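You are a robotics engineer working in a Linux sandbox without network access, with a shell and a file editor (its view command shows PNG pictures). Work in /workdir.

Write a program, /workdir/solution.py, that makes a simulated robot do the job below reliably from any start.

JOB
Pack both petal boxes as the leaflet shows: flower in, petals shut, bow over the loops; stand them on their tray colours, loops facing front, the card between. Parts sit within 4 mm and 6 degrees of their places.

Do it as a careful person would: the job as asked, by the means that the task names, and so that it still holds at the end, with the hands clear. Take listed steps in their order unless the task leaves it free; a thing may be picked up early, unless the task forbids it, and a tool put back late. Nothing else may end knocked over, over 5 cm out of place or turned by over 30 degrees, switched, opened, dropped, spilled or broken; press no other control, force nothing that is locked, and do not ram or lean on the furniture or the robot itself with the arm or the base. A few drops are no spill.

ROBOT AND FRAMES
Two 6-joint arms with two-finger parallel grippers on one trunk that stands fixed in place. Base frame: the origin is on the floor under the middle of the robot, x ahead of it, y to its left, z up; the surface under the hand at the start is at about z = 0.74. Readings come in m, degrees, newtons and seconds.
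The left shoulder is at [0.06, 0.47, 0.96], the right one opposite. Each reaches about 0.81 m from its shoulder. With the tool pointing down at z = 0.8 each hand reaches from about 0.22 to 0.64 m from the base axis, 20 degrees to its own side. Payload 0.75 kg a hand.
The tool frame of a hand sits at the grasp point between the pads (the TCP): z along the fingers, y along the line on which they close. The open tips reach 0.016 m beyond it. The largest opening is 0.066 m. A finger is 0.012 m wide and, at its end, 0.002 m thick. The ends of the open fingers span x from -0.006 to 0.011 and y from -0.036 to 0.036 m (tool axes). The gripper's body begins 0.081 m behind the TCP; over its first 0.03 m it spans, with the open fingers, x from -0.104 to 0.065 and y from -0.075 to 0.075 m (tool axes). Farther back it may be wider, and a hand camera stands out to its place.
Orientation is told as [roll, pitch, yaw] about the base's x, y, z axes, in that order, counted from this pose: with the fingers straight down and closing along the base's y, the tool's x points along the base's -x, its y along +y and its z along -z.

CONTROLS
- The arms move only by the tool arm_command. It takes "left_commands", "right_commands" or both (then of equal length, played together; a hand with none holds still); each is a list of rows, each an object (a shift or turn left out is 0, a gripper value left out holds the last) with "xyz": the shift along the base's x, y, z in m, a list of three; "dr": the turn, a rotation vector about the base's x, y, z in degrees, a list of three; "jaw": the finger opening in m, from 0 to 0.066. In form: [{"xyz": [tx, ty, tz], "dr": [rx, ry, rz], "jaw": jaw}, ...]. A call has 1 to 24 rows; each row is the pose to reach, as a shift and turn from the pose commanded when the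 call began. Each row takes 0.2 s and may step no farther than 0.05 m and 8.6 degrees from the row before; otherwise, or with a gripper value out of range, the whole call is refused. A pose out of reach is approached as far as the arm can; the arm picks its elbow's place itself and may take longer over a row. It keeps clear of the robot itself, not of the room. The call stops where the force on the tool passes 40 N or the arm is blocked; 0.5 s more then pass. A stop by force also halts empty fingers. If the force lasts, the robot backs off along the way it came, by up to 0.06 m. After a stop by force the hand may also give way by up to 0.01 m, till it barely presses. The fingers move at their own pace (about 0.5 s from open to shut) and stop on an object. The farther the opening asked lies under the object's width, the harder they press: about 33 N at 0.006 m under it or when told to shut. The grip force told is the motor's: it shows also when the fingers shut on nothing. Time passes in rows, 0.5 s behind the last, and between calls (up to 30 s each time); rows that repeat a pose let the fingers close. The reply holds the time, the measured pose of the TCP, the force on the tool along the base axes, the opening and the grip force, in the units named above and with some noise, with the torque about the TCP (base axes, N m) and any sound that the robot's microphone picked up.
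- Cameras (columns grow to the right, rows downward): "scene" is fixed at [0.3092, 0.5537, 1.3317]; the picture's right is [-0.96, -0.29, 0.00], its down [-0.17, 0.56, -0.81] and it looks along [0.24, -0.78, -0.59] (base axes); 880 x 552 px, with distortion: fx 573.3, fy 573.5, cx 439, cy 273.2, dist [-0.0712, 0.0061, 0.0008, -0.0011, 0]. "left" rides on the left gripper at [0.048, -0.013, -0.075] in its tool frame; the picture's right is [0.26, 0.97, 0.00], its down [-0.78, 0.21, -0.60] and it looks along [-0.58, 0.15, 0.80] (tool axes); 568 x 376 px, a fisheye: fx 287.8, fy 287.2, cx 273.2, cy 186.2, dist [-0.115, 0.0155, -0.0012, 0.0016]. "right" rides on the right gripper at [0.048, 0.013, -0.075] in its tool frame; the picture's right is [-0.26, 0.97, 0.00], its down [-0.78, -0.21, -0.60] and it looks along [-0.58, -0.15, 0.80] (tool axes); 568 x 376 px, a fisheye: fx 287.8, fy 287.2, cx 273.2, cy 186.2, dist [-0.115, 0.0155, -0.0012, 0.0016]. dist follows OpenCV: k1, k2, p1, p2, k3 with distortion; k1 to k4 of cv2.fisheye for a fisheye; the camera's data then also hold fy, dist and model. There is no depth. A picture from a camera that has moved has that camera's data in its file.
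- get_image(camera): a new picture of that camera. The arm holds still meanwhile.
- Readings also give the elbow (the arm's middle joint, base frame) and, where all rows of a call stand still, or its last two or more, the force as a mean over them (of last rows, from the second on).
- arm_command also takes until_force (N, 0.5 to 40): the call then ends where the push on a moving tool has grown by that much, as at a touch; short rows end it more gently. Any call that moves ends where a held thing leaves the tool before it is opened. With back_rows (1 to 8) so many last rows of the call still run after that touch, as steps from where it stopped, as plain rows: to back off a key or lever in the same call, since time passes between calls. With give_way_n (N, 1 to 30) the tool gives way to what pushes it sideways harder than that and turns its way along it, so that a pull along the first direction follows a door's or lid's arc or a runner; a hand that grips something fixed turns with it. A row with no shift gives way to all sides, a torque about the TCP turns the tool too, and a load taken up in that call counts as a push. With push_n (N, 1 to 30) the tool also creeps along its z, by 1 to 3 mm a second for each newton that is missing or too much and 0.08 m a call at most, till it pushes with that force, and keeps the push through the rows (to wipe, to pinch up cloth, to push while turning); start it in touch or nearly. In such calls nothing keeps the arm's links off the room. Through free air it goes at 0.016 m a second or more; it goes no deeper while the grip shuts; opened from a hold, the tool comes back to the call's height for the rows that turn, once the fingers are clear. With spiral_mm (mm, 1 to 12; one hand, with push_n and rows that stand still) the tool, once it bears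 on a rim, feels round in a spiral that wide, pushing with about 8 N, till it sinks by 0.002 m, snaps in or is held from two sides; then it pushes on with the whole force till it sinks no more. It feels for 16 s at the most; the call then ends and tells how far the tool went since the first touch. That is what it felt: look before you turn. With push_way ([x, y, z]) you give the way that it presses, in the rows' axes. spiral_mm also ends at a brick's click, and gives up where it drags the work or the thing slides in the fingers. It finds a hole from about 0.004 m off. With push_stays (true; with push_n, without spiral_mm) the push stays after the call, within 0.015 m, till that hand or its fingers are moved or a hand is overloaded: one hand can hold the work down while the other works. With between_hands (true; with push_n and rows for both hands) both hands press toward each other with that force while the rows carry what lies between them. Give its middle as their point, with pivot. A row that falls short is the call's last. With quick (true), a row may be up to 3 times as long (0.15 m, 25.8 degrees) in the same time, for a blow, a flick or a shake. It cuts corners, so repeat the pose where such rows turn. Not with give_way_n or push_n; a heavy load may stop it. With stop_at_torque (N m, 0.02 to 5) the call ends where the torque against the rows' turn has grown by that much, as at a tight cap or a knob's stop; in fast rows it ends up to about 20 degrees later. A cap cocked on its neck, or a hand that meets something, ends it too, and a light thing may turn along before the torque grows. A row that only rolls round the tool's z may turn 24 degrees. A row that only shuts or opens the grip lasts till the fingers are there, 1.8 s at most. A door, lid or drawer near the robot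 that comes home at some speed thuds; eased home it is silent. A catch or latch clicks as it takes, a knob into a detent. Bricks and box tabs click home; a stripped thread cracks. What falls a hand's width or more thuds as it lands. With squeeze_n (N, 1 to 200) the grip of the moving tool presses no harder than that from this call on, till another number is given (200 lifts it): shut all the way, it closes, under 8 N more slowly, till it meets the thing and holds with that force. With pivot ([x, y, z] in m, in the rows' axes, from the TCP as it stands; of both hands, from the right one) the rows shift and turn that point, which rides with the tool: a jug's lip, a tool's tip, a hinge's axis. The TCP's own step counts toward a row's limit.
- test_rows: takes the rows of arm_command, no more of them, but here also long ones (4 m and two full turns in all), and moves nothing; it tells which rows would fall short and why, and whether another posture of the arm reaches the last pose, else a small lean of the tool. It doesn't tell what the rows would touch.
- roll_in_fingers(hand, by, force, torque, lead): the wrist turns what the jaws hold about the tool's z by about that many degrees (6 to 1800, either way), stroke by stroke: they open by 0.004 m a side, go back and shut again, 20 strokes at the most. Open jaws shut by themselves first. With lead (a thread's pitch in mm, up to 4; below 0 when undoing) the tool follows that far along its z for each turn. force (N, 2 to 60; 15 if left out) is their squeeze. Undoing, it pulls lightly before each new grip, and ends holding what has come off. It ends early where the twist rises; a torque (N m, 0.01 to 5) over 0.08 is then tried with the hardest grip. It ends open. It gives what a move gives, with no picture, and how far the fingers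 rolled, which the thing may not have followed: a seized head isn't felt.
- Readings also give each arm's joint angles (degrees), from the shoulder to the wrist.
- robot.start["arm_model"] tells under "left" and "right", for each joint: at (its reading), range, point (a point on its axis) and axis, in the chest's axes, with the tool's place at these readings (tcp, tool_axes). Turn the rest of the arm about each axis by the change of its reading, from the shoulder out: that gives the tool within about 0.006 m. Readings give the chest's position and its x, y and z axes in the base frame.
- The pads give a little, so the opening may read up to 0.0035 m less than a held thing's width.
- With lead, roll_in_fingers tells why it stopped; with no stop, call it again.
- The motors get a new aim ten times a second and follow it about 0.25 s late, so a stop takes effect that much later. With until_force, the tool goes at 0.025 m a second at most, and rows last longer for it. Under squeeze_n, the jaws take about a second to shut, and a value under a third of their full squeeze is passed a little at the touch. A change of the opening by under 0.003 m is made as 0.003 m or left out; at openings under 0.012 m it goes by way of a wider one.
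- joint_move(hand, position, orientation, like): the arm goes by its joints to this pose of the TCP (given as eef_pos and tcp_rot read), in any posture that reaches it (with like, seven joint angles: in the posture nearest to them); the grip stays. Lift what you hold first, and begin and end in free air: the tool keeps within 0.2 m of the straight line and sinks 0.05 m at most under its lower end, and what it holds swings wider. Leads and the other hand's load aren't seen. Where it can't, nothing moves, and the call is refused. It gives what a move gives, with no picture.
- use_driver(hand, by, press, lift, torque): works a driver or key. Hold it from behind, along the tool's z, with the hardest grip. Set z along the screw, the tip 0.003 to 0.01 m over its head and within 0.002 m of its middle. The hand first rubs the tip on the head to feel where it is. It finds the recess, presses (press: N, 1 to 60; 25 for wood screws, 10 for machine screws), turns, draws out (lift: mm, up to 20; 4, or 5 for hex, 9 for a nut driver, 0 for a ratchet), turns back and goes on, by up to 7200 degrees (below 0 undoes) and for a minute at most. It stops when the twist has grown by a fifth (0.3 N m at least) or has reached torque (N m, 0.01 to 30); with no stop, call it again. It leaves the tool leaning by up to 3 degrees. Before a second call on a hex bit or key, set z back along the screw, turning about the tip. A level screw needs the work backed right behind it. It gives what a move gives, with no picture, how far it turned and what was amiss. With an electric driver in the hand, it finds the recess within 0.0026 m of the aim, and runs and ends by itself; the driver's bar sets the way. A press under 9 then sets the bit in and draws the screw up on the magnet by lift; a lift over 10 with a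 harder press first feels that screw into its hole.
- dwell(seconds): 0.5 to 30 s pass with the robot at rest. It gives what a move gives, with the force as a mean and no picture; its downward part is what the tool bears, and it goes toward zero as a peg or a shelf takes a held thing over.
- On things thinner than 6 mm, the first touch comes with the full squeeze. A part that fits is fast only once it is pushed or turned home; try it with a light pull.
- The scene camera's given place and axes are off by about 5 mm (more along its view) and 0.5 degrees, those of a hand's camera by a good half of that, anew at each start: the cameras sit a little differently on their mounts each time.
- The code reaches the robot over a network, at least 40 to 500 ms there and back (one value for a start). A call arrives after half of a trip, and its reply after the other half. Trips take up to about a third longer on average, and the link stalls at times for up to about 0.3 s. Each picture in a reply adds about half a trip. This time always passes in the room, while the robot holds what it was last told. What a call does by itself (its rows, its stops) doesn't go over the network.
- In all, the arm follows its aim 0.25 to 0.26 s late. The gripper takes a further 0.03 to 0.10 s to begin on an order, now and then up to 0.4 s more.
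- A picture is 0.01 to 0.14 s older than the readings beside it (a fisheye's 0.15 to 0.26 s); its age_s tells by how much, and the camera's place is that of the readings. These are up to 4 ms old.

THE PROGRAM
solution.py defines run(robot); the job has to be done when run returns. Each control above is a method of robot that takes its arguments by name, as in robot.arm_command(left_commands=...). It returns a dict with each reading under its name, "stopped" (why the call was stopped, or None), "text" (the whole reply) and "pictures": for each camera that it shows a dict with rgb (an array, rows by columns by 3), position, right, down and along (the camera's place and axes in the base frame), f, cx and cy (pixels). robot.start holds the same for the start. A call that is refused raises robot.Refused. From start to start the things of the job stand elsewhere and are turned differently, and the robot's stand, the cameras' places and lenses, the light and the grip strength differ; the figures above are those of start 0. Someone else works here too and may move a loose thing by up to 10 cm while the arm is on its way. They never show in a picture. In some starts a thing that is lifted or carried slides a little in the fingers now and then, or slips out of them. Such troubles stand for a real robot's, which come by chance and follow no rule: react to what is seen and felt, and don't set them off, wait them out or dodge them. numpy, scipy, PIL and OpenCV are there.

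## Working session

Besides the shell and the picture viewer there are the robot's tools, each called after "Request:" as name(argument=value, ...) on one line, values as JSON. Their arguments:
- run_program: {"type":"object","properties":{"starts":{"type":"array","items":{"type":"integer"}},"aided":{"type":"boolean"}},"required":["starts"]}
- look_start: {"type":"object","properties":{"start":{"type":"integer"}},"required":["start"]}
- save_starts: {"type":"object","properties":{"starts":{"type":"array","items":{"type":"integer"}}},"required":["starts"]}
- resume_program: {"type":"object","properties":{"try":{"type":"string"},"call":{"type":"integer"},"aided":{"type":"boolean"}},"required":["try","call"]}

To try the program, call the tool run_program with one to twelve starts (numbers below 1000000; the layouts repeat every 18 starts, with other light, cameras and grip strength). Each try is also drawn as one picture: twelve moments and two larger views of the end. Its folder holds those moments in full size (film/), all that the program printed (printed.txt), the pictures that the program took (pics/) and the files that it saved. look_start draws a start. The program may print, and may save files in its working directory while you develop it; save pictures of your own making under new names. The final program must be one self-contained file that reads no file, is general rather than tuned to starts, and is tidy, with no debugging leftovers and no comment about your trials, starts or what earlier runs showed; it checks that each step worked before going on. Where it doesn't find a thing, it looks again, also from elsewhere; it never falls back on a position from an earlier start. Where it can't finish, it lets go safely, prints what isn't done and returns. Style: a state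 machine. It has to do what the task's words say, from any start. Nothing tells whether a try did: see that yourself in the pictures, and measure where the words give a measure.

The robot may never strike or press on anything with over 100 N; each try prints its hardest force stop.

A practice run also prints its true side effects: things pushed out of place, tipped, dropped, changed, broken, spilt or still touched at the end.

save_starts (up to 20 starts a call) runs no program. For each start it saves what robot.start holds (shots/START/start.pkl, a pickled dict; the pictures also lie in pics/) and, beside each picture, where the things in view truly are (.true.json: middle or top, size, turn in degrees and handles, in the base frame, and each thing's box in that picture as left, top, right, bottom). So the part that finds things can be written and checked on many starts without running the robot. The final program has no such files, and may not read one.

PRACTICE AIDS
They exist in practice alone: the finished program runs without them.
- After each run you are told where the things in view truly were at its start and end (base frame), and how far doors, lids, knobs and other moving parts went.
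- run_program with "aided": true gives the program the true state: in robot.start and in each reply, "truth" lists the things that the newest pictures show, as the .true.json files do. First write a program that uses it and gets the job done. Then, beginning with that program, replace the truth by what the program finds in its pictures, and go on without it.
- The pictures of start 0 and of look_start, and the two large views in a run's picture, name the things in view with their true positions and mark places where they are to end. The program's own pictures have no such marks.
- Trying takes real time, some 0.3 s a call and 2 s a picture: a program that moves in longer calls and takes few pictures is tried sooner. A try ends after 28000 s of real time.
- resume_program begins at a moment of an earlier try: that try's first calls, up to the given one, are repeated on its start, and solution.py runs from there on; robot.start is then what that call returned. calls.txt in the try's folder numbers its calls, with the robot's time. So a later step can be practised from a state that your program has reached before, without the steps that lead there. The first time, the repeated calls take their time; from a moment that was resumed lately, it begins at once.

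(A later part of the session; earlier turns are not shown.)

```bash
cd /workdir && cut -c1-200 runs/030_start9/notes.txt
```

```text
  c156 r pink box: fit 77 sight 93 sur 1 [333.5 -87.8 751.  -89.2   0.1   0.5  15.2  15.2  19.6  20.8] true [329 -92 749] yaw 90.0 tilt 0.0 [19.3, 28.1, 15.5, 14.8]
  c161 r pink box: fit 60 sight 94 sur 3 [334.4 -87.1 748.2 -89.6   0.   -0.2  13.1   8.4  20.7  22.7] true [330 -92 746] yaw 90.0 tilt 0.0 [9.3, 21.3, 11.9, 8.7]
  c161 r pink box: fit 62 sight 95 sur 3 [334.4 -87.1 748.1 -89.6   0.   -0.1  12.8   8.4  20.7  22.7] true [330 -92 746] yaw 90.0 tilt 0.0 [9.3, 21.3, 11.9, 8.7]
  c161 r pink box: fit 61 sight 95 sur 3 [334.4 -87.1 748.1 -89.6   0.1  -0.1  12.8   8.5  20.8  22.7] true [330 -92 746] yaw 90.0 tilt 0.0 [9.3, 21.3, 11.9, 8.7]
== call 161 t 336 sunk
  c164 l green box: fit 90 sight 94 sur 3 [331.6  91.9 749.1  90.7  -0.2  -0.   11.5  19.8  16.7  17.1] true [328  89 748] yaw 90.0 tilt 0.0 [9.3, 18.3, 16.1, 16.2]
  c173 l green box: fit 90 sight 80 sur 3 [331.6  91.7 746.1  95.8   0.    0.    3.    7.6   2.4   7.7] true [329  89 746] yaw 96.0 tilt 0.0 [2.0, 7.3, 2.3, 6.5]
  c173 l pink box: fit 80 sight 87 sur 2 [341.6 -87.7 748.5 -88.4  -0.1  -0.4  12.6   8.6  20.5  22.2] true [337 -91 746] yaw 92.0 tilt 0.0 [9.2, 21.3, 12.0, 8.6]
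  c175 l green box: fit 93 sight 78 sur 0 [331.5  91.8 746.1  95.5   0.   -0.    3.3   7.8   2.5   7.5] true [329  89 746] yaw 96.0 tilt 0.0 [2.0, 7.3, 2.3, 6.5]
  c182 l green box: fit 87 sight 74 sur 1 [331.6  92.1 746.   87.5   0.    0.    1.2   5.7   1.3   6.8] true [329  89 746] yaw 87.0 tilt 0.0 [0.5, 5.1, 0.7, 5.6]
  c182 l pink box: fit 82 sight 86 sur 1 [337.4 -88.3 748.6 -88.7  -0.2  -0.4  12.4   8.8  20.4  21.8] true [333 -91 746] yaw 91.0 tilt 0.0 [9.1, 21.3, 12.0, 8.6]
  c184 l green box: fit 89 sight 73 sur 0 [331.6  92.1 746.   87.4   0.    0.    1.7   5.8   1.3   6.8] true [329  89 746] yaw 87.0 tilt 0.0 [0.5, 5.1, 0.7, 5.6]
  c192 l green box: fit 98 sight 78 sur 3 [332.7  91.7 746.1  96.6  -0.    0.    2.6   7.8   2.7   7.9] true [330  89 746] yaw 97.0 tilt 0.0 [2.6, 7.4, 2.7, 7.2]
  c192 l pink box: fit 83 sight 88 sur 3 [346.4 -87.9 748.5 -87.1  -0.2  -0.4  12.2   8.6  20.3  21.8] true [342 -91 746] yaw 94.0 tilt 0.0 [9.1, 21.4, 12.1, 8.6]
  c194 l green box: fit 98 sight 80 sur 0 [332.7  91.6 746.1  96.5   0.    0.    3.4   7.9   2.6   8. ] true [330  89 746] yaw 97.0 tilt 0.0 [2.6, 7.4, 2.7, 7.2]
  c202 l green box: fit 95 sight 75 sur 0 [333.   92.1 746.   88.9   0.    0.    1.5   5.6   0.9   6.1] true [331  89 746] yaw 89.0 tilt 0.0 [0.4, 5.1, 0.5, 5.4]
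  c202 l pink box: fit 83 sight 88 sur 1 [343.2 -87.5 748.5 -87.8  -0.3  -0.4  12.    8.5  20.3  21.5] true [340 -91 746] yaw 93.0 tilt 0.0 [9.0, 21.4, 12.1, 8.6]
== call 202 t 409 shut green
  c205 r pink box: fit 63 sight 92 sur 1 [343.6 -87.3 748.4 -87.6  -0.4  -0.4  11.9   8.5  19.5  21.5] true [340 -91 746] yaw 93.0 tilt 0.0 [9.0, 21.4, 12.1, 8.6]
  c216 r pink box: fit 93 sight 72 sur 0 [342.7 -86.7 746.  -82.9   0.   -0.    0.5   5.5  -0.1   5.9] true [339 -91 746] yaw 97.0 tilt 0.0 [0.3, 5.0, 0.4, 5.3]
  c216 r green box: fit 82 sight 67 sur 2 [332.2  91.7 746.   89.    0.    0.    3.4   6.3   0.7   6.4] true [330  89 746] yaw 90.0 tilt 0.0 [4.1, 8.7, 4.1, 8.9]
== call 216 t 437 shut pink
  c219 l second bow: fit 95 sight 100 sur 0 [438.  288.1 740.  -11.   -0.   -0. ] true [438 282 746] yaw 169.0 tilt 0.0 
  c226 l green box: fit 56 sight 48 sur 0 [332.   91.7 746.   89.4   0.    0.    3.4   6.4   0.7   6.5] true [330  89 746] yaw 90.0 tilt 0.0 [4.1, 8.7, 4.1, 8.9]
  c226 l second bow: fit 93 sight 81 sur 0 [329.5  61.4 849.1 -90.7  -0.3   0.7] true [327  57 853] yaw 89.0 tilt 1.0 
Traceback (most recent call last):
  File "solution.py", line 1757, in run
    try: main(p)
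         ~~~~^^^
  File "solution.py", line 1764, in main
    for c in FLOWER_OF: f(c); dump(p,f.__name__+' '+c)
                        ~^^^
  File "solution.py", line 1577, in bow
    raise Trouble(f"the {box} does not show under its bow")
<run_path>.Trouble: the green box does not show under its bow
```

```bash
cd /workdir && ls && wc -l src/*.py dev/x.py && cat mk.sh
```

```text
dev
mk.sh
old
pics
runs
shots
solution.py
src
start0
tmp
  281 src/a_core.py
  597 src/b_vision.py
  316 src/c_moves.py
  492 src/d_job.py
   73 dev/x.py
 1759 total
#!/bin/bash
# ./mk.sh dev/eN.py -> experiment ; ./mk.sh -> final
cd /workdir
if [ -n "$1" ]; then cat src/*.py dev/x.py "$@" > solution.py; else cat src/*.py > solution.py; fi
python3 -c "import ast;ast.parse(open('solution.py').read())"
```

```bash
cd /workdir && cat src/a_core.py
```

```text
from collections import namedtuple

import cv2
import numpy as np
from scipy.interpolate import CubicSpline, PchipInterpolator
from scipy.spatial import cKDTree

# Lengths are in m and angles in degrees unless a name or a comment says otherwise.
TABLE = 0.74
UP = np.array([0.0, 0.0, 1.0])
SIDE = {"left": -1, "right": 1}
OTHER = {"left": "right", "right": "left"}
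OPEN = 0.066


class Trouble(Exception):
    """A step did not come out as it should."""


# ---------------------------------------------------------------- geometry

def turn(vector):
    return cv2.Rodrigues(np.radians(np.asarray(vector, float)))[0]


def turn_of(R):
    sine = np.array([R[2, 1] - R[1, 2], R[0, 2] - R[2, 0], R[1, 0] - R[0, 1]]) / 2
    size, cosine = np.linalg.norm(sine), (np.trace(R) - 1) / 2
    if size < 1e-7:
        return np.degrees(cv2.Rodrigues(R)[0].ravel())
    return sine / size * np.degrees(np.arctan2(size, cosine))


def Rz(angle):
    c, s = np.cos(np.radians(angle)), np.sin(np.radians(angle))
    return np.array([[c, -s, 0], [s, c, 0], [0, 0, 1]])


def Ry(angle):
    c, s = np.cos(np.radians(angle)), np.sin(np.radians(angle))
    return np.array([[c, 0, s], [0, 1, 0], [-s, 0, c]])


def wrap(angle, period=360):
    return (angle + period / 2) % period - period / 2


def heading(vector):
    return np.degrees(np.arctan2(vector[1], vector[0]))


def squared(M):
    u, _, v = np.linalg.svd(M)
    return u @ v


DOWN = np.diag([-1.0, 1.0, -1.0])


def from_rpy(rpy):
    return Rz(rpy[2]) @ Ry(rpy[1]) @ turn([rpy[0], 0, 0]) @ DOWN


def to_rpy(R):
    M = R @ DOWN
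    return np.degrees([np.arctan2(M[2, 1], M[2, 2]), -np.arcsin(np.clip(M[2, 0], -1, 1)),
                       np.arctan2(M[1, 0], M[0, 0])])


def pointing(toward, tilt, roll=0.0):
    """Tool axes with the fingers leaning by tilt toward a heading; at roll 0 the camera is underneath."""
    return Rz(toward) @ Ry(-tilt) @ Rz(roll) @ DOWN


# ---------------------------------------------------------------- the arms

UPPER_ARM, ELBOW_BEND, FOREARM, HAND = 0.3059, 11.31, 0.3, 0.2
JOINT_LOW = np.array([-170, -100, 22, -170, -102, -172])
JOINT_HIGH = np.array([170, 68, 172, 170, 122, 172])
TIP = np.array([0.0037, 0.0, 0.016])    # middle of the fingers' ends, tool frame


def shoulder(hand):
    return np.array([0.06, -0.47 * SIDE[hand], 0.96])


def links(hand, q):
    """Elbow, wrist and the tool's axes."""
    s = SIDE[hand]
    base = Rz(s * q[0])
    fore = base @ Ry(q[1] + q[2])
    elbow = shoulder(hand) + UPPER_ARM * (base @ Ry(q[1] + ELBOW_BEND))[:, 2]
    return elbow, elbow + FOREARM * fore[:, 2], fore @ Rz(s * q[3]) @ Ry(q[4]) @ Rz(s * q[5])


def forward(hand, q):
    _, wrist, R = links(hand, q)
    return wrist + HAND * R[:, 2], R


def postures(hand, p, R):
    """The joint angles, for both ways of the wrist, that put the tool at this pose."""
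    s = SIDE[hand]
    w = p - HAND * R[:, 2] - shoulder(hand)
    d = np.linalg.norm(w)
    if not 0.05 < d < UPPER_ARM + FOREARM:
        return []
    bend = np.degrees(np.arccos((d * d - UPPER_ARM ** 2 - FOREARM ** 2) / (2 * UPPER_ARM * FOREARM)))
    lean = np.degrees(np.arccos(w[2] / d) - np.arccos((d * d + UPPER_ARM ** 2 - FOREARM ** 2) / (2 * UPPER_ARM * d)))
    M = (Rz(heading(w)) @ Ry(lean + bend)).T @ R
    a, b, c = heading(M[:, 2]), np.degrees(np.arccos(np.clip(M[2, 2], -1, 1))), heading([-M[2, 0], M[2, 1]])
    arm = [s * heading(w), lean - ELBOW_BEND, bend + ELBOW_BEND]
    return [np.array(arm + [s * a, b, s * c]), np.array(arm + [wrap(s * a + 180), -b, wrap(s * c + 180)])]


def nearest_posture(hand, p, R, near):
    found = [near + wrap(q - near) for q in postures(hand, p, R)]
    return min(found, key=lambda q: np.abs(q - near).sum()) if found else None


def within_limits(q):
    return q is not None and bool(np.all(q > JOINT_LOW) and np.all(q < JOINT_HIGH))


def between(start, end, step, angle_step):
    """Poses along a straight line, without the first."""
    spin = turn_of(end[1] @ start[1].T)
    n = max(1, int(np.ceil(max(np.linalg.norm(end[0] - start[0]) / step, np.linalg.norm(spin) / angle_step))))
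    return [(start[0] + (end[0] - start[0]) * i / n, turn(spin * i / n) @ start[1]) for i in range(1, n + 1)]


class Arm:
    """One arm, with a model of its joints' sag and friction that learns from every free move."""

    def __init__(self, hand, reading):
        self.hand = hand
        self.offset = np.zeros(6)          # true joint angles less the readings
        self.learnt = np.zeros((2, 6))     # extra lag of each joint, going down and going up
        self.read(reading)
        self.command = self.read_pose

    def read(self, reading):
        hand = self.hand
        self.read_pose = np.array(reading[hand + "_eef_pos"]), from_rpy(reading[hand + "_tcp_rot"])
        told = np.delete(reading[hand + "_joint angles"], 2)
        q = nearest_posture(hand, *self.read_pose, told)
        self.q = q if q is not None and np.abs(q - told).max() < 0.5 else told
        self.width = reading[hand + "_gripper_width"]
        self.force = np.array(reading[hand + "_wrist_force"])

    @property
    def pose(self):
        return forward(self.hand, self.q + self.offset)

    def lag(self, q, way):
        """How far each joint stays from its command while it moves in this way (-1 to 1)."""
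        s = SIDE[self.hand]
        elbow, wrist, R = links(self.hand, q)
        out, fore = Rz(s * q[0])[:, 0], (wrist - elbow) / FOREARM
        at_elbow = out @ (0.39 * fore + 0.09 * R[:, 2])
        at_shoulder = at_elbow + 2 * out @ (elbow - shoulder(self.hand))
        weight = np.cross(R[:, 2], -UP)
        pitch_axis = R @ Rz(-s * q[5])[:, 1]
        sag = np.array([0, 1.48 * at_shoulder, 1.27 * at_elbow, 0.65 * s * fore @ weight, 0.3 * pitch_axis @ weight, 0])
        friction = np.array([0.16, 0.17 + 0.87 * abs(at_shoulder), 0.48, 0.17, 0.2, 0.18])
        return sag - friction * way + self.learnt[0] * (1 - way) / 2 + self.learnt[1] * (1 + way) / 2

    def joint_path(self, poses, q=None):
        """True joint angles along the poses, or None where the arm cannot follow them."""
        q = self.q + self.offset if q is None else q
        path = []
        for p, R in poses:
            nxt = nearest_posture(self.hand, p, R, q)
            if not within_limits(nxt) or np.abs(nxt - q).max() > 35:
                return None
            path.append(nxt)
            q = nxt
        return path

    def commands(self, path):
        """The poses to command so that the joints run along the path, and the way in which each ends."""
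        last, way, out = self.q, np.zeros(6), []
        for true in path:
            q = true - self.offset
            if np.abs(q - last).max() > 1e-6:
                way = np.tanh((q - last) / 0.04)
            out.append(forward(self.hand, q - self.lag(q, way)))
            last = q
        return out, way

    def learn(self, goal, way):
        miss = self.q + self.offset - goal
        if np.abs(miss).max() < 2.5:
            for side, moved in enumerate((way < -0.7, way > 0.7)):
                self.learnt[side] += 0.35 * np.clip(miss, -0.6, 0.6) * moved


class Arms:
    """Moves both arms by true poses."""

    def __init__(self, robot):
        self.robot = robot
        self.arm = {hand: Arm(hand, robot.start) for hand in SIDE}

    def __getitem__(self, hand):
        return self.arm[hand]

    def take(self, reply):
        for arm in self.arm.values():
            arm.read(reply)
        return reply

    def play(self, plans, free=True, **options):
        """Run rows of (true joint angles, jaw) for each hand; gives the reason for a stop, or None."""
        rows, ways = {}, {}
        for hand, plan in plans.items():
            poses, ways[hand] = self[hand].commands([q for q, _ in plan])
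            rows[hand], last = [], self[hand].command
            for pose, (_, jaw) in zip(poses, plan):
                rows[hand] += [(*piece, jaw) for piece in between(last, pose, 0.048, 8.3)]
                last = pose
        count = max(len(r) for r in rows.values())
        for first in range(0, count, 24):
            call, ends = {}, {}
            for hand, poses in rows.items():
                piece = (poses + poses[-1:] * count)[first:min(first + 24, count)]
                p0, R0 = self[hand].command
                call[hand + "_commands"] = [
                    {"xyz": (p - p0).tolist(), "dr": turn_of(R @ R0.T).tolist(), **({} if jaw is None else {"jaw": float(jaw)})}
                    for p, R, jaw in piece]
                ends[hand] = piece[-1][:2]
            reply = self.take(self.robot.arm_command(**call, **options))
            stop = reply["stopped"] or next((key for key in reply if "out of reach" in key), None)
            for hand in rows:
                self[hand].command = self[hand].read_pose if stop else ends[hand]
            if stop:
                return stop
        if free:
            for hand, plan in plans.items():
                self[hand].learn(plan[-1][0], ways[hand])
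        return None

    def plan(self, hand, waypoints, step=0.03, angle_step=7.5):
        """Rows along straight lines through waypoints (position, axes) or (position, axes, jaw)."""
        poses, jaws, last = [], [], self[hand].pose
        for point in waypoints:
            line = between(last, point[:2], step, angle_step)
            poses += line
            jaws += [point[2] if len(point) > 2 else None] * len(line)
            last = point[:2]
        path = self[hand].joint_path(poses)
        if path is None:
            raise Trouble(f"the {hand} arm cannot follow a path")
        return list(zip(path, jaws))

    def move(self, hand, *waypoints, step=0.03, **options):
        return self.play({hand: self.plan(hand, waypoints, step)}, **options)

    def settle(self, goals, within=0.0008, tries=3):
        """Correct small misses of the poses {hand: (position, axes)}."""
        for _ in range(tries):
            off = {hand: goal for hand, goal in goals.items() if np.linalg.norm(self[hand].pose[0] - goal[0]) > within}
            if not off:
                return
            self.play({hand: self.plan(hand, [goal]) * 2 for hand, goal in off.items()})

    def jaw(self, hand, width, rows=1, **options):
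        self.take(self.robot.arm_command(**{hand + "_commands": [{"jaw": float(width)}] * rows}, **options))
        return self[hand].width

    def jump(self, hand, q):
        """Go by the joints to these true angles."""
        arm = self[hand]
        told = q - arm.offset
        p, R = forward(hand, told)
        reply = self.take(self.robot.joint_move(hand=hand, position=p.tolist(), orientation=to_rpy(R).tolist(),
                                                like=np.insert(told, 2, 0.0).tolist()))
        arm.command = arm.read_pose if reply["stopped"] else (p, R)
        return reply["stopped"]
```

```bash
cd /workdir && cat src/b_vision.py | head -420
```

```text
# ---------------------------------------------------------------- pictures

# Colours as (log red/green, log blue/green), counted from those of the table's wood.
HUES = {"wood": (0, 0), "green": (-0.36, 0.17), "pink": (0.01, 0.39), "green felt": (-0.65, 0), "pink felt": (0.5, 0.57),
        "peony": (0, 0.77), "rose": (-0.12, -0.3), "bow": (-1.0, -0.28), "grey": (-0.18, 0.3)}
FRINGE = {"bow": ("green felt",)}       # what a colour turns into where it blurs with the wood
IN_FRONT = {"box": ("bow", "rose", "peony"), "tray": ("green", "pink", "grey")}      # colours that may hide a kind of thing
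HUE_INDEX = {name: i for i, name in enumerate(HUES)}
HAND_CAMERA = {
    "left": (np.array([0.0481, -0.0127, -0.0748]),
             squared([[0.2561, -0.7755, -0.5771], [0.9667, 0.2056, 0.1527], [0, -0.5969, 0.8023]])),
    "right": (np.array([0.0481, 0.0127, -0.0748]),
              squared([[-0.2561, -0.7755, -0.5771], [0.9667, -0.2056, -0.1527], [0, -0.5969, 0.8023]]))}


def sample(image, uv):
    uv = np.clip(uv, -100, 5000).astype(np.float32)
    return cv2.remap(image, uv[..., 0], uv[..., 1], cv2.INTER_LINEAR, borderMode=cv2.BORDER_CONSTANT, borderValue=0)


def solid(mask, size=3):
    """A mask without its specks and thin fringes."""
    return cv2.morphologyEx(mask.astype(np.uint8), cv2.MORPH_OPEN, np.ones((size, size), np.uint8)) > 0


class Lens:
    def __init__(self, picture):
        self.fisheye = picture["model"] == "fisheye"
        self.f = np.array([picture["f"], picture["fy"]])
        self.centre = np.array([picture["cx"], picture["cy"]])
        self.dist = picture["dist"]
        height, width = picture["rgb"].shape[:2]
        self.grid = self.rays(np.stack(np.meshgrid(np.arange(width), np.arange(height)), -1)).astype(np.float32)

    def _spread(self, t):
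        d, t2 = self.dist, t * t
        return 1 + t2 * (d[0] + t2 * (d[1] + t2 * (d[2] + t2 * d[3])))

    def _warp(self, x, y):
        d, r2 = self.dist, x * x + y * y
        k = 1 + r2 * (d[0] + r2 * (d[1] + r2 * d[4]))
        return np.stack([x * k + 2 * d[2] * x * y + d[3] * (r2 + 2 * x * x),
                         y * k + d[2] * (r2 + 2 * y * y) + 2 * d[3] * x * y], -1)

    def project(self, points, pose):
        X = (points - pose[0]) @ pose[1]
        if self.fisheye:
            r = np.hypot(X[..., 0], X[..., 1]) + 1e-12
            t = np.arctan2(r, X[..., 2])
            return X[..., :2] * (t * self._spread(t) / r)[..., None] * self.f + self.centre
        flat = np.clip(X[..., :2] / np.maximum(X[..., 2:], 1e-3), -1.5, 1.5)
        return self._warp(flat[..., 0], flat[..., 1]) * self.f + self.centre

    def rays(self, uv):
        seen = (np.asarray(uv, float) - self.centre) / self.f
        if self.fisheye:
            t = bent = np.linalg.norm(seen, axis=-1, keepdims=True) + 1e-12
            for _ in range(12):
                t = bent / self._spread(t)
            return np.concatenate([seen / bent * np.sin(t), np.cos(t)], -1)
        flat = seen
        for _ in range(8):
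            flat = flat + seen - self._warp(flat[..., 0], flat[..., 1])
        rays = np.concatenate([flat, np.ones_like(flat[..., :1])], -1)
        return rays / np.linalg.norm(rays, axis=-1, keepdims=True)


def on_level(pose, rays, z=TABLE):
    """Where the rays of a camera meet a level plane."""
    d = rays @ pose[1].T
    return pose[0] + d * ((z - pose[0][2]) / np.minimum(d[..., 2], -1e-3))[..., None]


class View:
    """A picture whose pixels are sorted by colour."""

    def __init__(self, camera, picture, lens, arm=None, wood=None):
        self.camera, self.lens = camera, lens
        self.q, self.width = (arm.q, arm.width) if arm else (None, None)
        self.told = np.array(picture["position"]), squared(np.transpose([picture[k] for k in ("right", "down", "along")]))
        self.rgb = cv2.GaussianBlur(picture["rgb"].astype(np.float32), (0, 0), 0.7)
        log = np.log(self.rgb + 4)
        colour = np.stack([log[..., 0] - log[..., 1], log[..., 2] - log[..., 1], log[..., 1]], -1)
        X, few = on_level(self.told, lens.grid[::4, ::4]), colour[::4, ::4]
        table = ((X[..., 0] > 0.22) & (X[..., 0] < 0.68) & (np.abs(X[..., 1]) < 0.6) & (few[..., 2] > 4)
                 & (few[..., 0] > 0.08) & (few[..., 1] < -0.24) & (few[..., 1] > -0.55))
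        self.wood = np.median(few[table], 0) if table.sum() > 300 or wood is None else wood
        self.hue, self.light = colour[..., :2] - self.wood[:2], colour[..., 2] - self.wood[2]
        self.kind = ((self.hue[:, :, None] - np.float32(list(HUES.values()))) ** 2).sum(-1).argmin(-1)
        pale = np.isin(self.kind, [HUE_INDEX[name] for name in ("grey", "pink", "green")])
        self.dark = solid((self.light < -0.62) & pale | (self.light < -1.2) & (self.kind != HUE_INDEX["bow"]) | (self.light < -2))

    def grooves(self):
        return cv2.morphologyEx(self.light.astype(np.float32), cv2.MORPH_BLACKHAT, np.ones((13, 13), np.uint8)) > 0.55

    def mask(self, *names):
        if names == ("slot",):
            return self.grooves()
        return np.isin(self.kind, [HUE_INDEX[name] for name in names]) & ~self.dark

    def refine(self, points, normals):
        """Move edge points to where the colour is halfway between its two sides."""
        colours = sample(self.rgb, points[:, None] + normals[:, None] * np.linspace(-2.5, 2.5, 11)[:, None])
        change = colours[:, :1] - colours[:, -1:]
        share = np.clip(((colours - colours[:, -1:]) * change).sum(-1) / ((change * change).sum(-1) + 1e-6), 0, 1)
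        return points + normals * ((share[:, 1:] + share[:, :-1]).sum(1) / 4 - 2.5)[:, None]

    def normals(self, points, tangents, pose):
        uv = self.lens.project(points, pose)
        along = self.lens.project(points + 0.01 * tangents, pose) - uv
        return uv, along[:, ::-1] * [1, -1] / (np.linalg.norm(along, axis=1, keepdims=True) + 1e-12)

    def draw(self, quads, pose, zoom=1):
        image = np.zeros(np.multiply(self.dark.shape, zoom), np.uint8)
        for quad in np.round((self.lens.project(quads, pose) * zoom + (zoom - 1) / 2) * 8).astype(np.int32):
            cv2.fillConvexPoly(image, quad, 255, 8, 3)
        return image

    def match(self, shape, pose, mask, reach, hidden, lowest):
        """Pair the outline of a shape, above the lowest height, with edges of the mask up to reach pixels away.

        Gives the indices of the shape's points, the edge points, the normals, the number of points in sight
        and the number of points on the outline.
        """
        quads, points, tangents = shape
        uv, n = self.normals(points, tangents, pose)
        filled = sample(self.draw(quads, pose, 2), (uv[:, None] + n[:, None] * np.array([-2.2, -0.9, 0.9, 2.2])[:, None]) * 2 + 0.5) > 128
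        outward, inward = (filled == [1, 1, 0, 0]).all(1), (filled == [0, 0, 1, 1]).all(1)
        n[inward] *= -1
        index = np.nonzero((outward | inward) & (points[:, 2] > lowest))[0]
        if not len(index):
            return index, uv[:0], n[:0], 0, 0
        uv, n, k = uv[index], n[index], np.arange(-reach - 3, reach + 4.0)
        line = uv[:, None] + n[:, None] * k[:, None]
        inside = sample(mask.astype(np.float32), line)
        clear = sample((~hidden).astype(np.float32), line)
        span = len(k) - 6
        clear = np.min([clear[:, i:i + span] for i in range(7)], 0) > 0.7
        step = clear * sum(inside[:, i:i + span] - inside[:, i + 4:i + 4 + span] for i in range(3)) / 3
        best = (step - 0.3 * np.abs(k[3:-3]) / reach).argmax(1)
        good = step[np.arange(len(best)), best] > 0.6
        edge = self.refine(uv + n * k[3:-3][best][:, None], n)
        return index[good], edge[good], n[good], int((good | clear[:, reach]).sum()), len(index)


# ---------------------------------------------------------------- shapes: (quads, edge points, their tangents)

def strip(a, b, across=0):
    """The surface between two polylines."""
    a, b = np.asarray(a, float), np.asarray(b, float)
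    points = [(a[:-1] + a[1:]) / 2, (b[:-1] + b[1:]) / 2] + [a + (b - a) * (i + 0.5) / across for i in range(across)]
    tangents = [a[1:] - a[:-1], b[1:] - b[:-1]] + [b - a] * across
    return np.stack([a[:-1], a[1:], b[1:], b[:-1]], 1), np.vstack(points), np.vstack(tangents)


def joined(shapes):
    return tuple(np.concatenate(part) for part in zip(*shapes))


def placed(shape, p, R):
    return shape[0] @ R.T + p, shape[1] @ R.T + p, shape[2] @ R.T


def outline(corners, per_side):
    corners = np.asarray(corners, float)
    t = np.linspace(0, len(corners), len(corners) * per_side + 1)
    return np.stack([np.interp(t, np.arange(len(corners) + 1), np.append(c, c[0])) for c in corners.T], 1)


def rectangle(half_x, half_y, z, per_side=6):
    return outline([[half_x, half_y, z], [-half_x, half_y, z], [-half_x, -half_y, z], [half_x, -half_y, z]], per_side)


def panel(corners, per_side=10):
    ring = outline(corners, per_side)
    return np.array([corners], float), (ring[1:] + ring[:-1]) / 2, ring[1:] - ring[:-1]


def block(half_x, half_y, low, high, per_side=10):
    a, b = rectangle(half_x, half_y, low, per_side), rectangle(half_x, half_y, high, per_side)
    uprights = strip(a[::per_side], b[::per_side], per_side // 2)
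    return np.vstack([uprights[0], b[None, :-1:per_side]]), *joined([uprights, strip(a, b)])[1:]


CIRCLE = np.array([[np.cos(t), np.sin(t), 0] for t in np.linspace(0, 2 * np.pi, 25)])


def round_shape(*profile):
    """A solid of revolution from (radius, height) in mm."""
    rings = [(CIRCLE * radius + UP * z) / 1000 for radius, z in profile]
    return joined([strip(a, b) for a, b in zip(rings, rings[1:])])


def petal_edge(height, knots, inward, half_width):
    """The edge of a shut petal from its profile in mm; x runs inward from the crease and z up."""
    t = np.linspace(0, 1, 17)
    return np.c_[CubicSpline(knots, inward)(t), PchipInterpolator(knots, half_width)(t), t * height] / 1000


CREASE, FLAT = np.array([0.028, 0, 0.0007]), 72.0      # FLAT: the petals' angle in an unfolded box
SIDE_EDGE = petal_edge(51.8, [0, 0.15, 0.3, 0.45, 0.6, 0.75, 0.88, 0.96, 1], [0, 0, 0.3, 1, 2.6, 5.5, 9.9, 14, 16.7],
                       [26.6, 26.1, 25.7, 24.8, 23.3, 20.1, 15.4, 9.7, 5.5])
LOOP_EDGE = petal_edge(62.9, [0, 0.15, 0.3, 0.45, 0.6, 0.75, 0.88, 1], [0, -0.8, -0.5, 0.8, 4, 10, 18.4, 28.9],
                       [26.5, 26.5, 26.1, 24.7, 21.5, 16, 9.6, 4])
RING = np.array([0.0265, 0, 0.0701])
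SIDE_PETAL = strip(SIDE_EDGE, SIDE_EDGE * [1, -1, 1], 5)
LOOP_PETAL = joined([strip(LOOP_EDGE, LOOP_EDGE * [1, -1, 1], 5),
                     strip(RING + CIRCLE[:, ::-1] * 0.0139, RING + CIRCLE[:, ::-1] * 0.0073)])
BOX_FLOOR = (rectangle(0.028, 0.028, 0.0007, 1)[None, :4], np.zeros((0, 3)), np.zeros((0, 3)))


def petal_frame(k, angle):
    """Origin and axes of a petal in its box; petals 0 and 2, on the box's x, carry the loops."""
    return Rz(90 * k) @ CREASE, Rz(90 * k) @ Ry(angle) @ np.diag([-1.0, 1, 1])


def box_shape(angles):
    return joined([placed(SIDE_PETAL if k % 2 else LOOP_PETAL, *petal_frame(k, angles[k])) for k in range(4)] + [BOX_FLOOR])


def bow_shape():
    """The bow's collar runs along its y."""
    parts = [block(0.00825, 0.0205, 0, 0.012, 6)]
    out = (1 - CIRCLE[::2, :1]) / 2
    rise = UP * (0.0065 + 0.0058 * CIRCLE[::2, 1:2] * (0.55 + 0.75 * out))
    near, far = (np.array(a) + out * (np.array(b) - a) + rise
                 for a, b in (([0.009, 0.002, 0], [0.0265, 0.009, 0]), ([0.0055, 0.008, 0], [0.0195, 0.0205, 0])))
    parts += [strip(near * [i, j, 1], far * [i, j, 1], 3) for i in (-1, 1) for j in (-1, 1)]
    knots = [strip(CIRCLE[::3] * 0.0038 + [x, 0, 0.006], np.tile([x, 0, 0.006], (9, 1))) for x in (-0.008, 0.008)]
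    return joined(parts + knots)


def hollow(x, half, floor, rim, eye):
    """As much of the floor of a hollow in the tray as shows from the eye."""
    eye, half = eye - [x, 0, 0], np.array(half)
    seen = eye[:2] + (np.array([-half, half]) - eye[:2]) * (eye[2] - floor) / (eye[2] - rim)
    (x0, y0), (x1, y1) = np.clip(seen, -half, half)
    return panel([[x + a, b, floor] for a, b in ((x0, y0), (x1, y0), (x1, y1), (x0, y1))])


POCKET_AT = {"green": -0.09, "pink": 0.09}      # along the tray's x
POCKET_HALF, POCKET_FLOOR, POCKET_RIM, TRAY_TOP = 0.0297, 0.006, 0.0165, 0.018
TRAY, HOLDER = block(0.1325, 0.041, 0, TRAY_TOP), block(0.05, 0.03, 0, 0.02)
SLOT = panel([[0.036 * i, 0.0015 * j, POCKET_RIM] for i, j in ((1, 1), (-1, 1), (-1, -1), (1, -1))])
CARD_HALF, CARD_HEIGHT = (0.035, 0.0012), 0.05
BOW = bow_shape()
FLOWERS = {"rose": round_shape((10, 1), (16, 7), (18.6, 15), (17, 23), (10, 29), (0, 30)),
           "peony": round_shape((12, 1), (17.6, 7), (16, 13), (9, 19), (0, 20))}


def frame(values):
    """Place and axes of a thing; its values begin with x, y, z, yaw and its lean about the base's x and y."""
    return values[:3], turn([values[4], values[5], 0]) @ Rz(values[3])


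def kind_of(name):
    return "flower" if name in FLOWERS else name.split()[-1]


def sees_slot(tray, eye):
    p, R = frame(tray)
    return np.linalg.norm(eye - p) < 0.26 and abs((eye - p) @ R[:, 1]) < 0.4 * (eye - p)[2]


def looks_of(name, values, eye):
    """The coloured parts of a thing, as {colour: shape}.

    A box's further values are its petals' angles; the card's is the depth to which it is sunk in a slot.
    """
    kind, (p, R) = kind_of(name), frame(values)
    if kind == "tray":
        parts = {colour + " felt": hollow(x, [POCKET_HALF] * 2, POCKET_FLOOR, POCKET_RIM, R.T @ (eye - p))
                 for colour, x in POCKET_AT.items()}
        parts["slot"] = SLOT
    elif kind == "box":
        parts = {name.split()[0]: box_shape(values[6:])}
    elif kind == "card":
        parts = {"grey": block(*CARD_HALF, values[6], CARD_HEIGHT)}
    else:
        parts = {"bow": BOW} if kind == "bow" else {name: FLOWERS[name]}
    return {colour: placed(shape, p, R) for colour, shape in parts.items()}


# ---------------------------------------------------------------- the fingers, seen by their own camera

def finger_edges(width):
    """Points on the outlines of both fingers, their tangents, and a point inside the finger for each."""
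    lines = (([8.79, 0, 15.9], [-1.34, 0, 15.88], np.linspace(0.25, 0.75, 5)),
             ([-1.34, 0, 15.88], [-22.31, 5.33, -48], np.linspace(0.06, 0.6, 16)),
             ([9.07, 1.86, 14.13], [20.41, 23.05, -39.5], np.linspace(0.06, 0.7, 16)))
    side = np.array([0, width / 2, 0])
    points = np.vstack([a + np.subtract(b, a) * t[:, None] for a, b, t in lines]) / 1000 + side
    tangents = np.vstack([np.tile(np.subtract(b, a), (len(t), 1)) for a, b, t in lines]) / 1000
    inner = np.tile(side + [0.004, 0.005, -0.008], (len(points), 1))
    return [np.vstack([part, part * [1, -1, 1]]) for part in (points, tangents, inner)]


def mounted(hand, mount):
    return HAND_CAMERA[hand][0] + mount[:3], turn(mount[3:]) @ HAND_CAMERA[hand][1]


def find_mount(view):
    """How the camera sits on its hand, from the outline of the open fingers."""
    spread = np.array([0.003] * 3 + [0.25] * 3)
    points, tangents, inner = finger_edges(view.width)
    z = np.zeros(6)
    for reach in (25, 20, 12, 8, 5, 3, 3):
        pose = mounted(view.camera, z * spread)
        uv, n = view.normals(points, tangents, pose)
        n *= np.sign(((uv - view.lens.project(inner, pose)) * n).sum(1))[:, None]
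        k = np.arange(-reach - 2, reach + 3.0)
        red = sample(view.rgb[..., 0], uv[:, None] + n[:, None] * k[:, None])
        rise = (red[:, 4:] + red[:, 3:-1] - red[:, 1:-3] - red[:, :-4]) / 2 * (red[:, :-4] < 95)
        good = rise.max(1) > 30
        edge = view.refine(uv + n * k[2:-2][rise.argmax(1)][:, None], n)

        def misses(z):
            return ((view.lens.project(points, mounted(view.camera, z * spread)) - edge) * n).sum(1)[good]
        r = misses(z)
        J = np.transpose([(misses(z + 1e-3 * e) - r) / 1e-3 for e in np.eye(6)])
        w = 1 / (max(reach / 3, 0.7) ** 2 + r * r)
        z = z - np.linalg.solve((J.T * w) @ J + np.eye(6), (J.T * w) @ r + z)
    return z * spread, int((np.abs(r) < 0.7).sum())


# ---------------------------------------------------------------- finding things in a picture

def on_work_area(p):
    return 0.19 < p[0] < 0.72 and abs(p[1]) < 0.56


def blobs(view, pose, colour, z):
    """Patches of a colour, largest first, as (place at the height z, area in pixels)."""
    _, _, stats, middles = cv2.connectedComponentsWithStats(solid(view.mask(colour), 2).astype(np.uint8))
    found = [(on_level(pose, view.lens.rays(middle), z), area) for middle, area in zip(middles[1:], stats[1:, 4]) if area > 12]
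    return sorted((blob for blob in found if on_work_area(blob[0])), key=lambda blob: -blob[1])[:8]


def overlay(view, pose, quads, worth):
    """How well a silhouette fits the picture at its best shift (0 to 1), and that shift in pixels."""
    image = view.draw(quads, pose)
    x, y, width, height = cv2.boundingRect(image)
    if width * height == 0:
        return 0, np.zeros(2)
    rim, reach = 2 + max(width, height) // 25, 3 + max(width, height) // 3
    inside = np.pad(image[y:y + height, x:x + width] > 0, rim).astype(np.float32)
    around = cv2.dilate(inside, np.ones((2 * rim + 1,) * 2, np.uint8)) - inside
    margin = rim + reach
    window = np.pad(worth, margin)[y:y + height + 2 * margin, x:x + width + 2 * margin]
    _, best, _, at = cv2.minMaxLoc(cv2.matchTemplate(window, inside / inside.sum() - around / around.sum(), cv2.TM_CCORR))
    return best / 2, np.array(at) - reach


def search_tray(view, pose, values):
    ends = [[p for p, area in blobs(view, pose, colour + " felt", TABLE + 0.01)
             if 0.2 < area / max(1, np.count_nonzero(view.draw(rectangle(0.03, 0.03, 0, 1)[None, :4] + p, pose))) < 1.3]
            for colour in POCKET_AT]
    return [np.r_[(a + b)[:2] / 2, values[2], heading(b - a), values[4:]]
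            for a in ends[0] for b in ends[1] if abs(np.linalg.norm(b - a) - 0.18) < 0.025]


def search(view, pose, name, values):
    """Values at which a thing that lies like this, but elsewhere, would fit the picture; the best first."""
    kind = kind_of(name)
    if kind == "tray":
        return search_tray(view, pose, values)
    (colour, shape), = looks_of(name, np.r_[0, 0, values[2], 0, values[4:]], pose[0]).items()
    level = shape[0][..., 2].mean()
    covered = view.dark | view.mask(*IN_FRONT.get(kind, ("green", "pink")))
    worth = np.where(view.mask(colour), 1, np.where(covered, 0, -1)).astype(np.float32)
    found = []
    for p, area in blobs(view, pose, colour, level):
        p = p * [1, 1, 0]
        size = [np.count_nonzero(view.draw(placed(shape, p, Rz(a))[0], pose)) for a in (0, 60, 120)]
        if not 0.12 * min(size) < area < 1.6 * max(size):
            continue
        for yaws in [[values[3]]] if kind == "flower" else [range(0, 90, 6), range(90, 180, 6)]:
            at = p
            for _ in range(2):
                score, shift, yaw = max(((*overlay(view, pose, placed(shape, at, Rz(a))[0], worth), a) for a in yaws),
                                        key=lambda trial: trial[0])
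                at = on_level(pose, view.lens.rays(view.lens.project(at + UP * level, pose) + shift), level) * [1, 1, 0]
                yaws = [yaw] if kind == "flower" else range(yaw - 8, yaw + 9, 2)
            if score > 0.42 and on_work_area(at):
                found.append((score, np.r_[at[:2], values[2], values[3] + wrap(yaw - values[3], 180), values[4:]]))
    return [values for _, values in sorted(found, key=lambda item: -item[0])]


# ---------------------------------------------------------------- what is known of the arms and the things

Fit = namedtuple("Fit", "x P fitting in_sight surprise")


class World:
    """A Kalman filter over the cameras' and joints' errors and the things' places, fed with outlines."""

    WOBBLE = [0.0005] * 3 + [0.12] * 3     # what a hand's pose differs by from picture to picture
    BEND = [0.2, 0.25, 0.25, 0.4, 0.4, 0.4]      # what its joints' errors differ by from posture to posture

    def __init__(self):
        self.at, self.x, self.P, self.view = {}, np.zeros(0), np.zeros((0, 0)), None
        self.put("scene", np.zeros(6), [0.005] * 3 + [0.5] * 3)
        for hand in SIDE:
            self.put(hand, np.zeros(6), [0.8, 0.7, 0.7, 1.8, 1.8, 1.8])
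            self.put(hand + " mount", np.zeros(6), [0.003] * 3 + [0.3] * 3)
            self.new_posture(hand)

    def __getitem__(self, name):
        return self.x[self.at[name]].copy()

    def put(self, name, value, spread):
        if name not in self.at:
            self.at[name] = np.arange(len(value)) + len(self.x)
            self.x, self.P = np.pad(self.x, (0, len(value))), np.pad(self.P, (0, len(value)))
        i = self.at[name]
        self.x[i] = value
        self.P[i], self.P[:, i] = 0, 0
        self.P[i, i] = np.square(spread)

    def loosen(self, name, spread):
```

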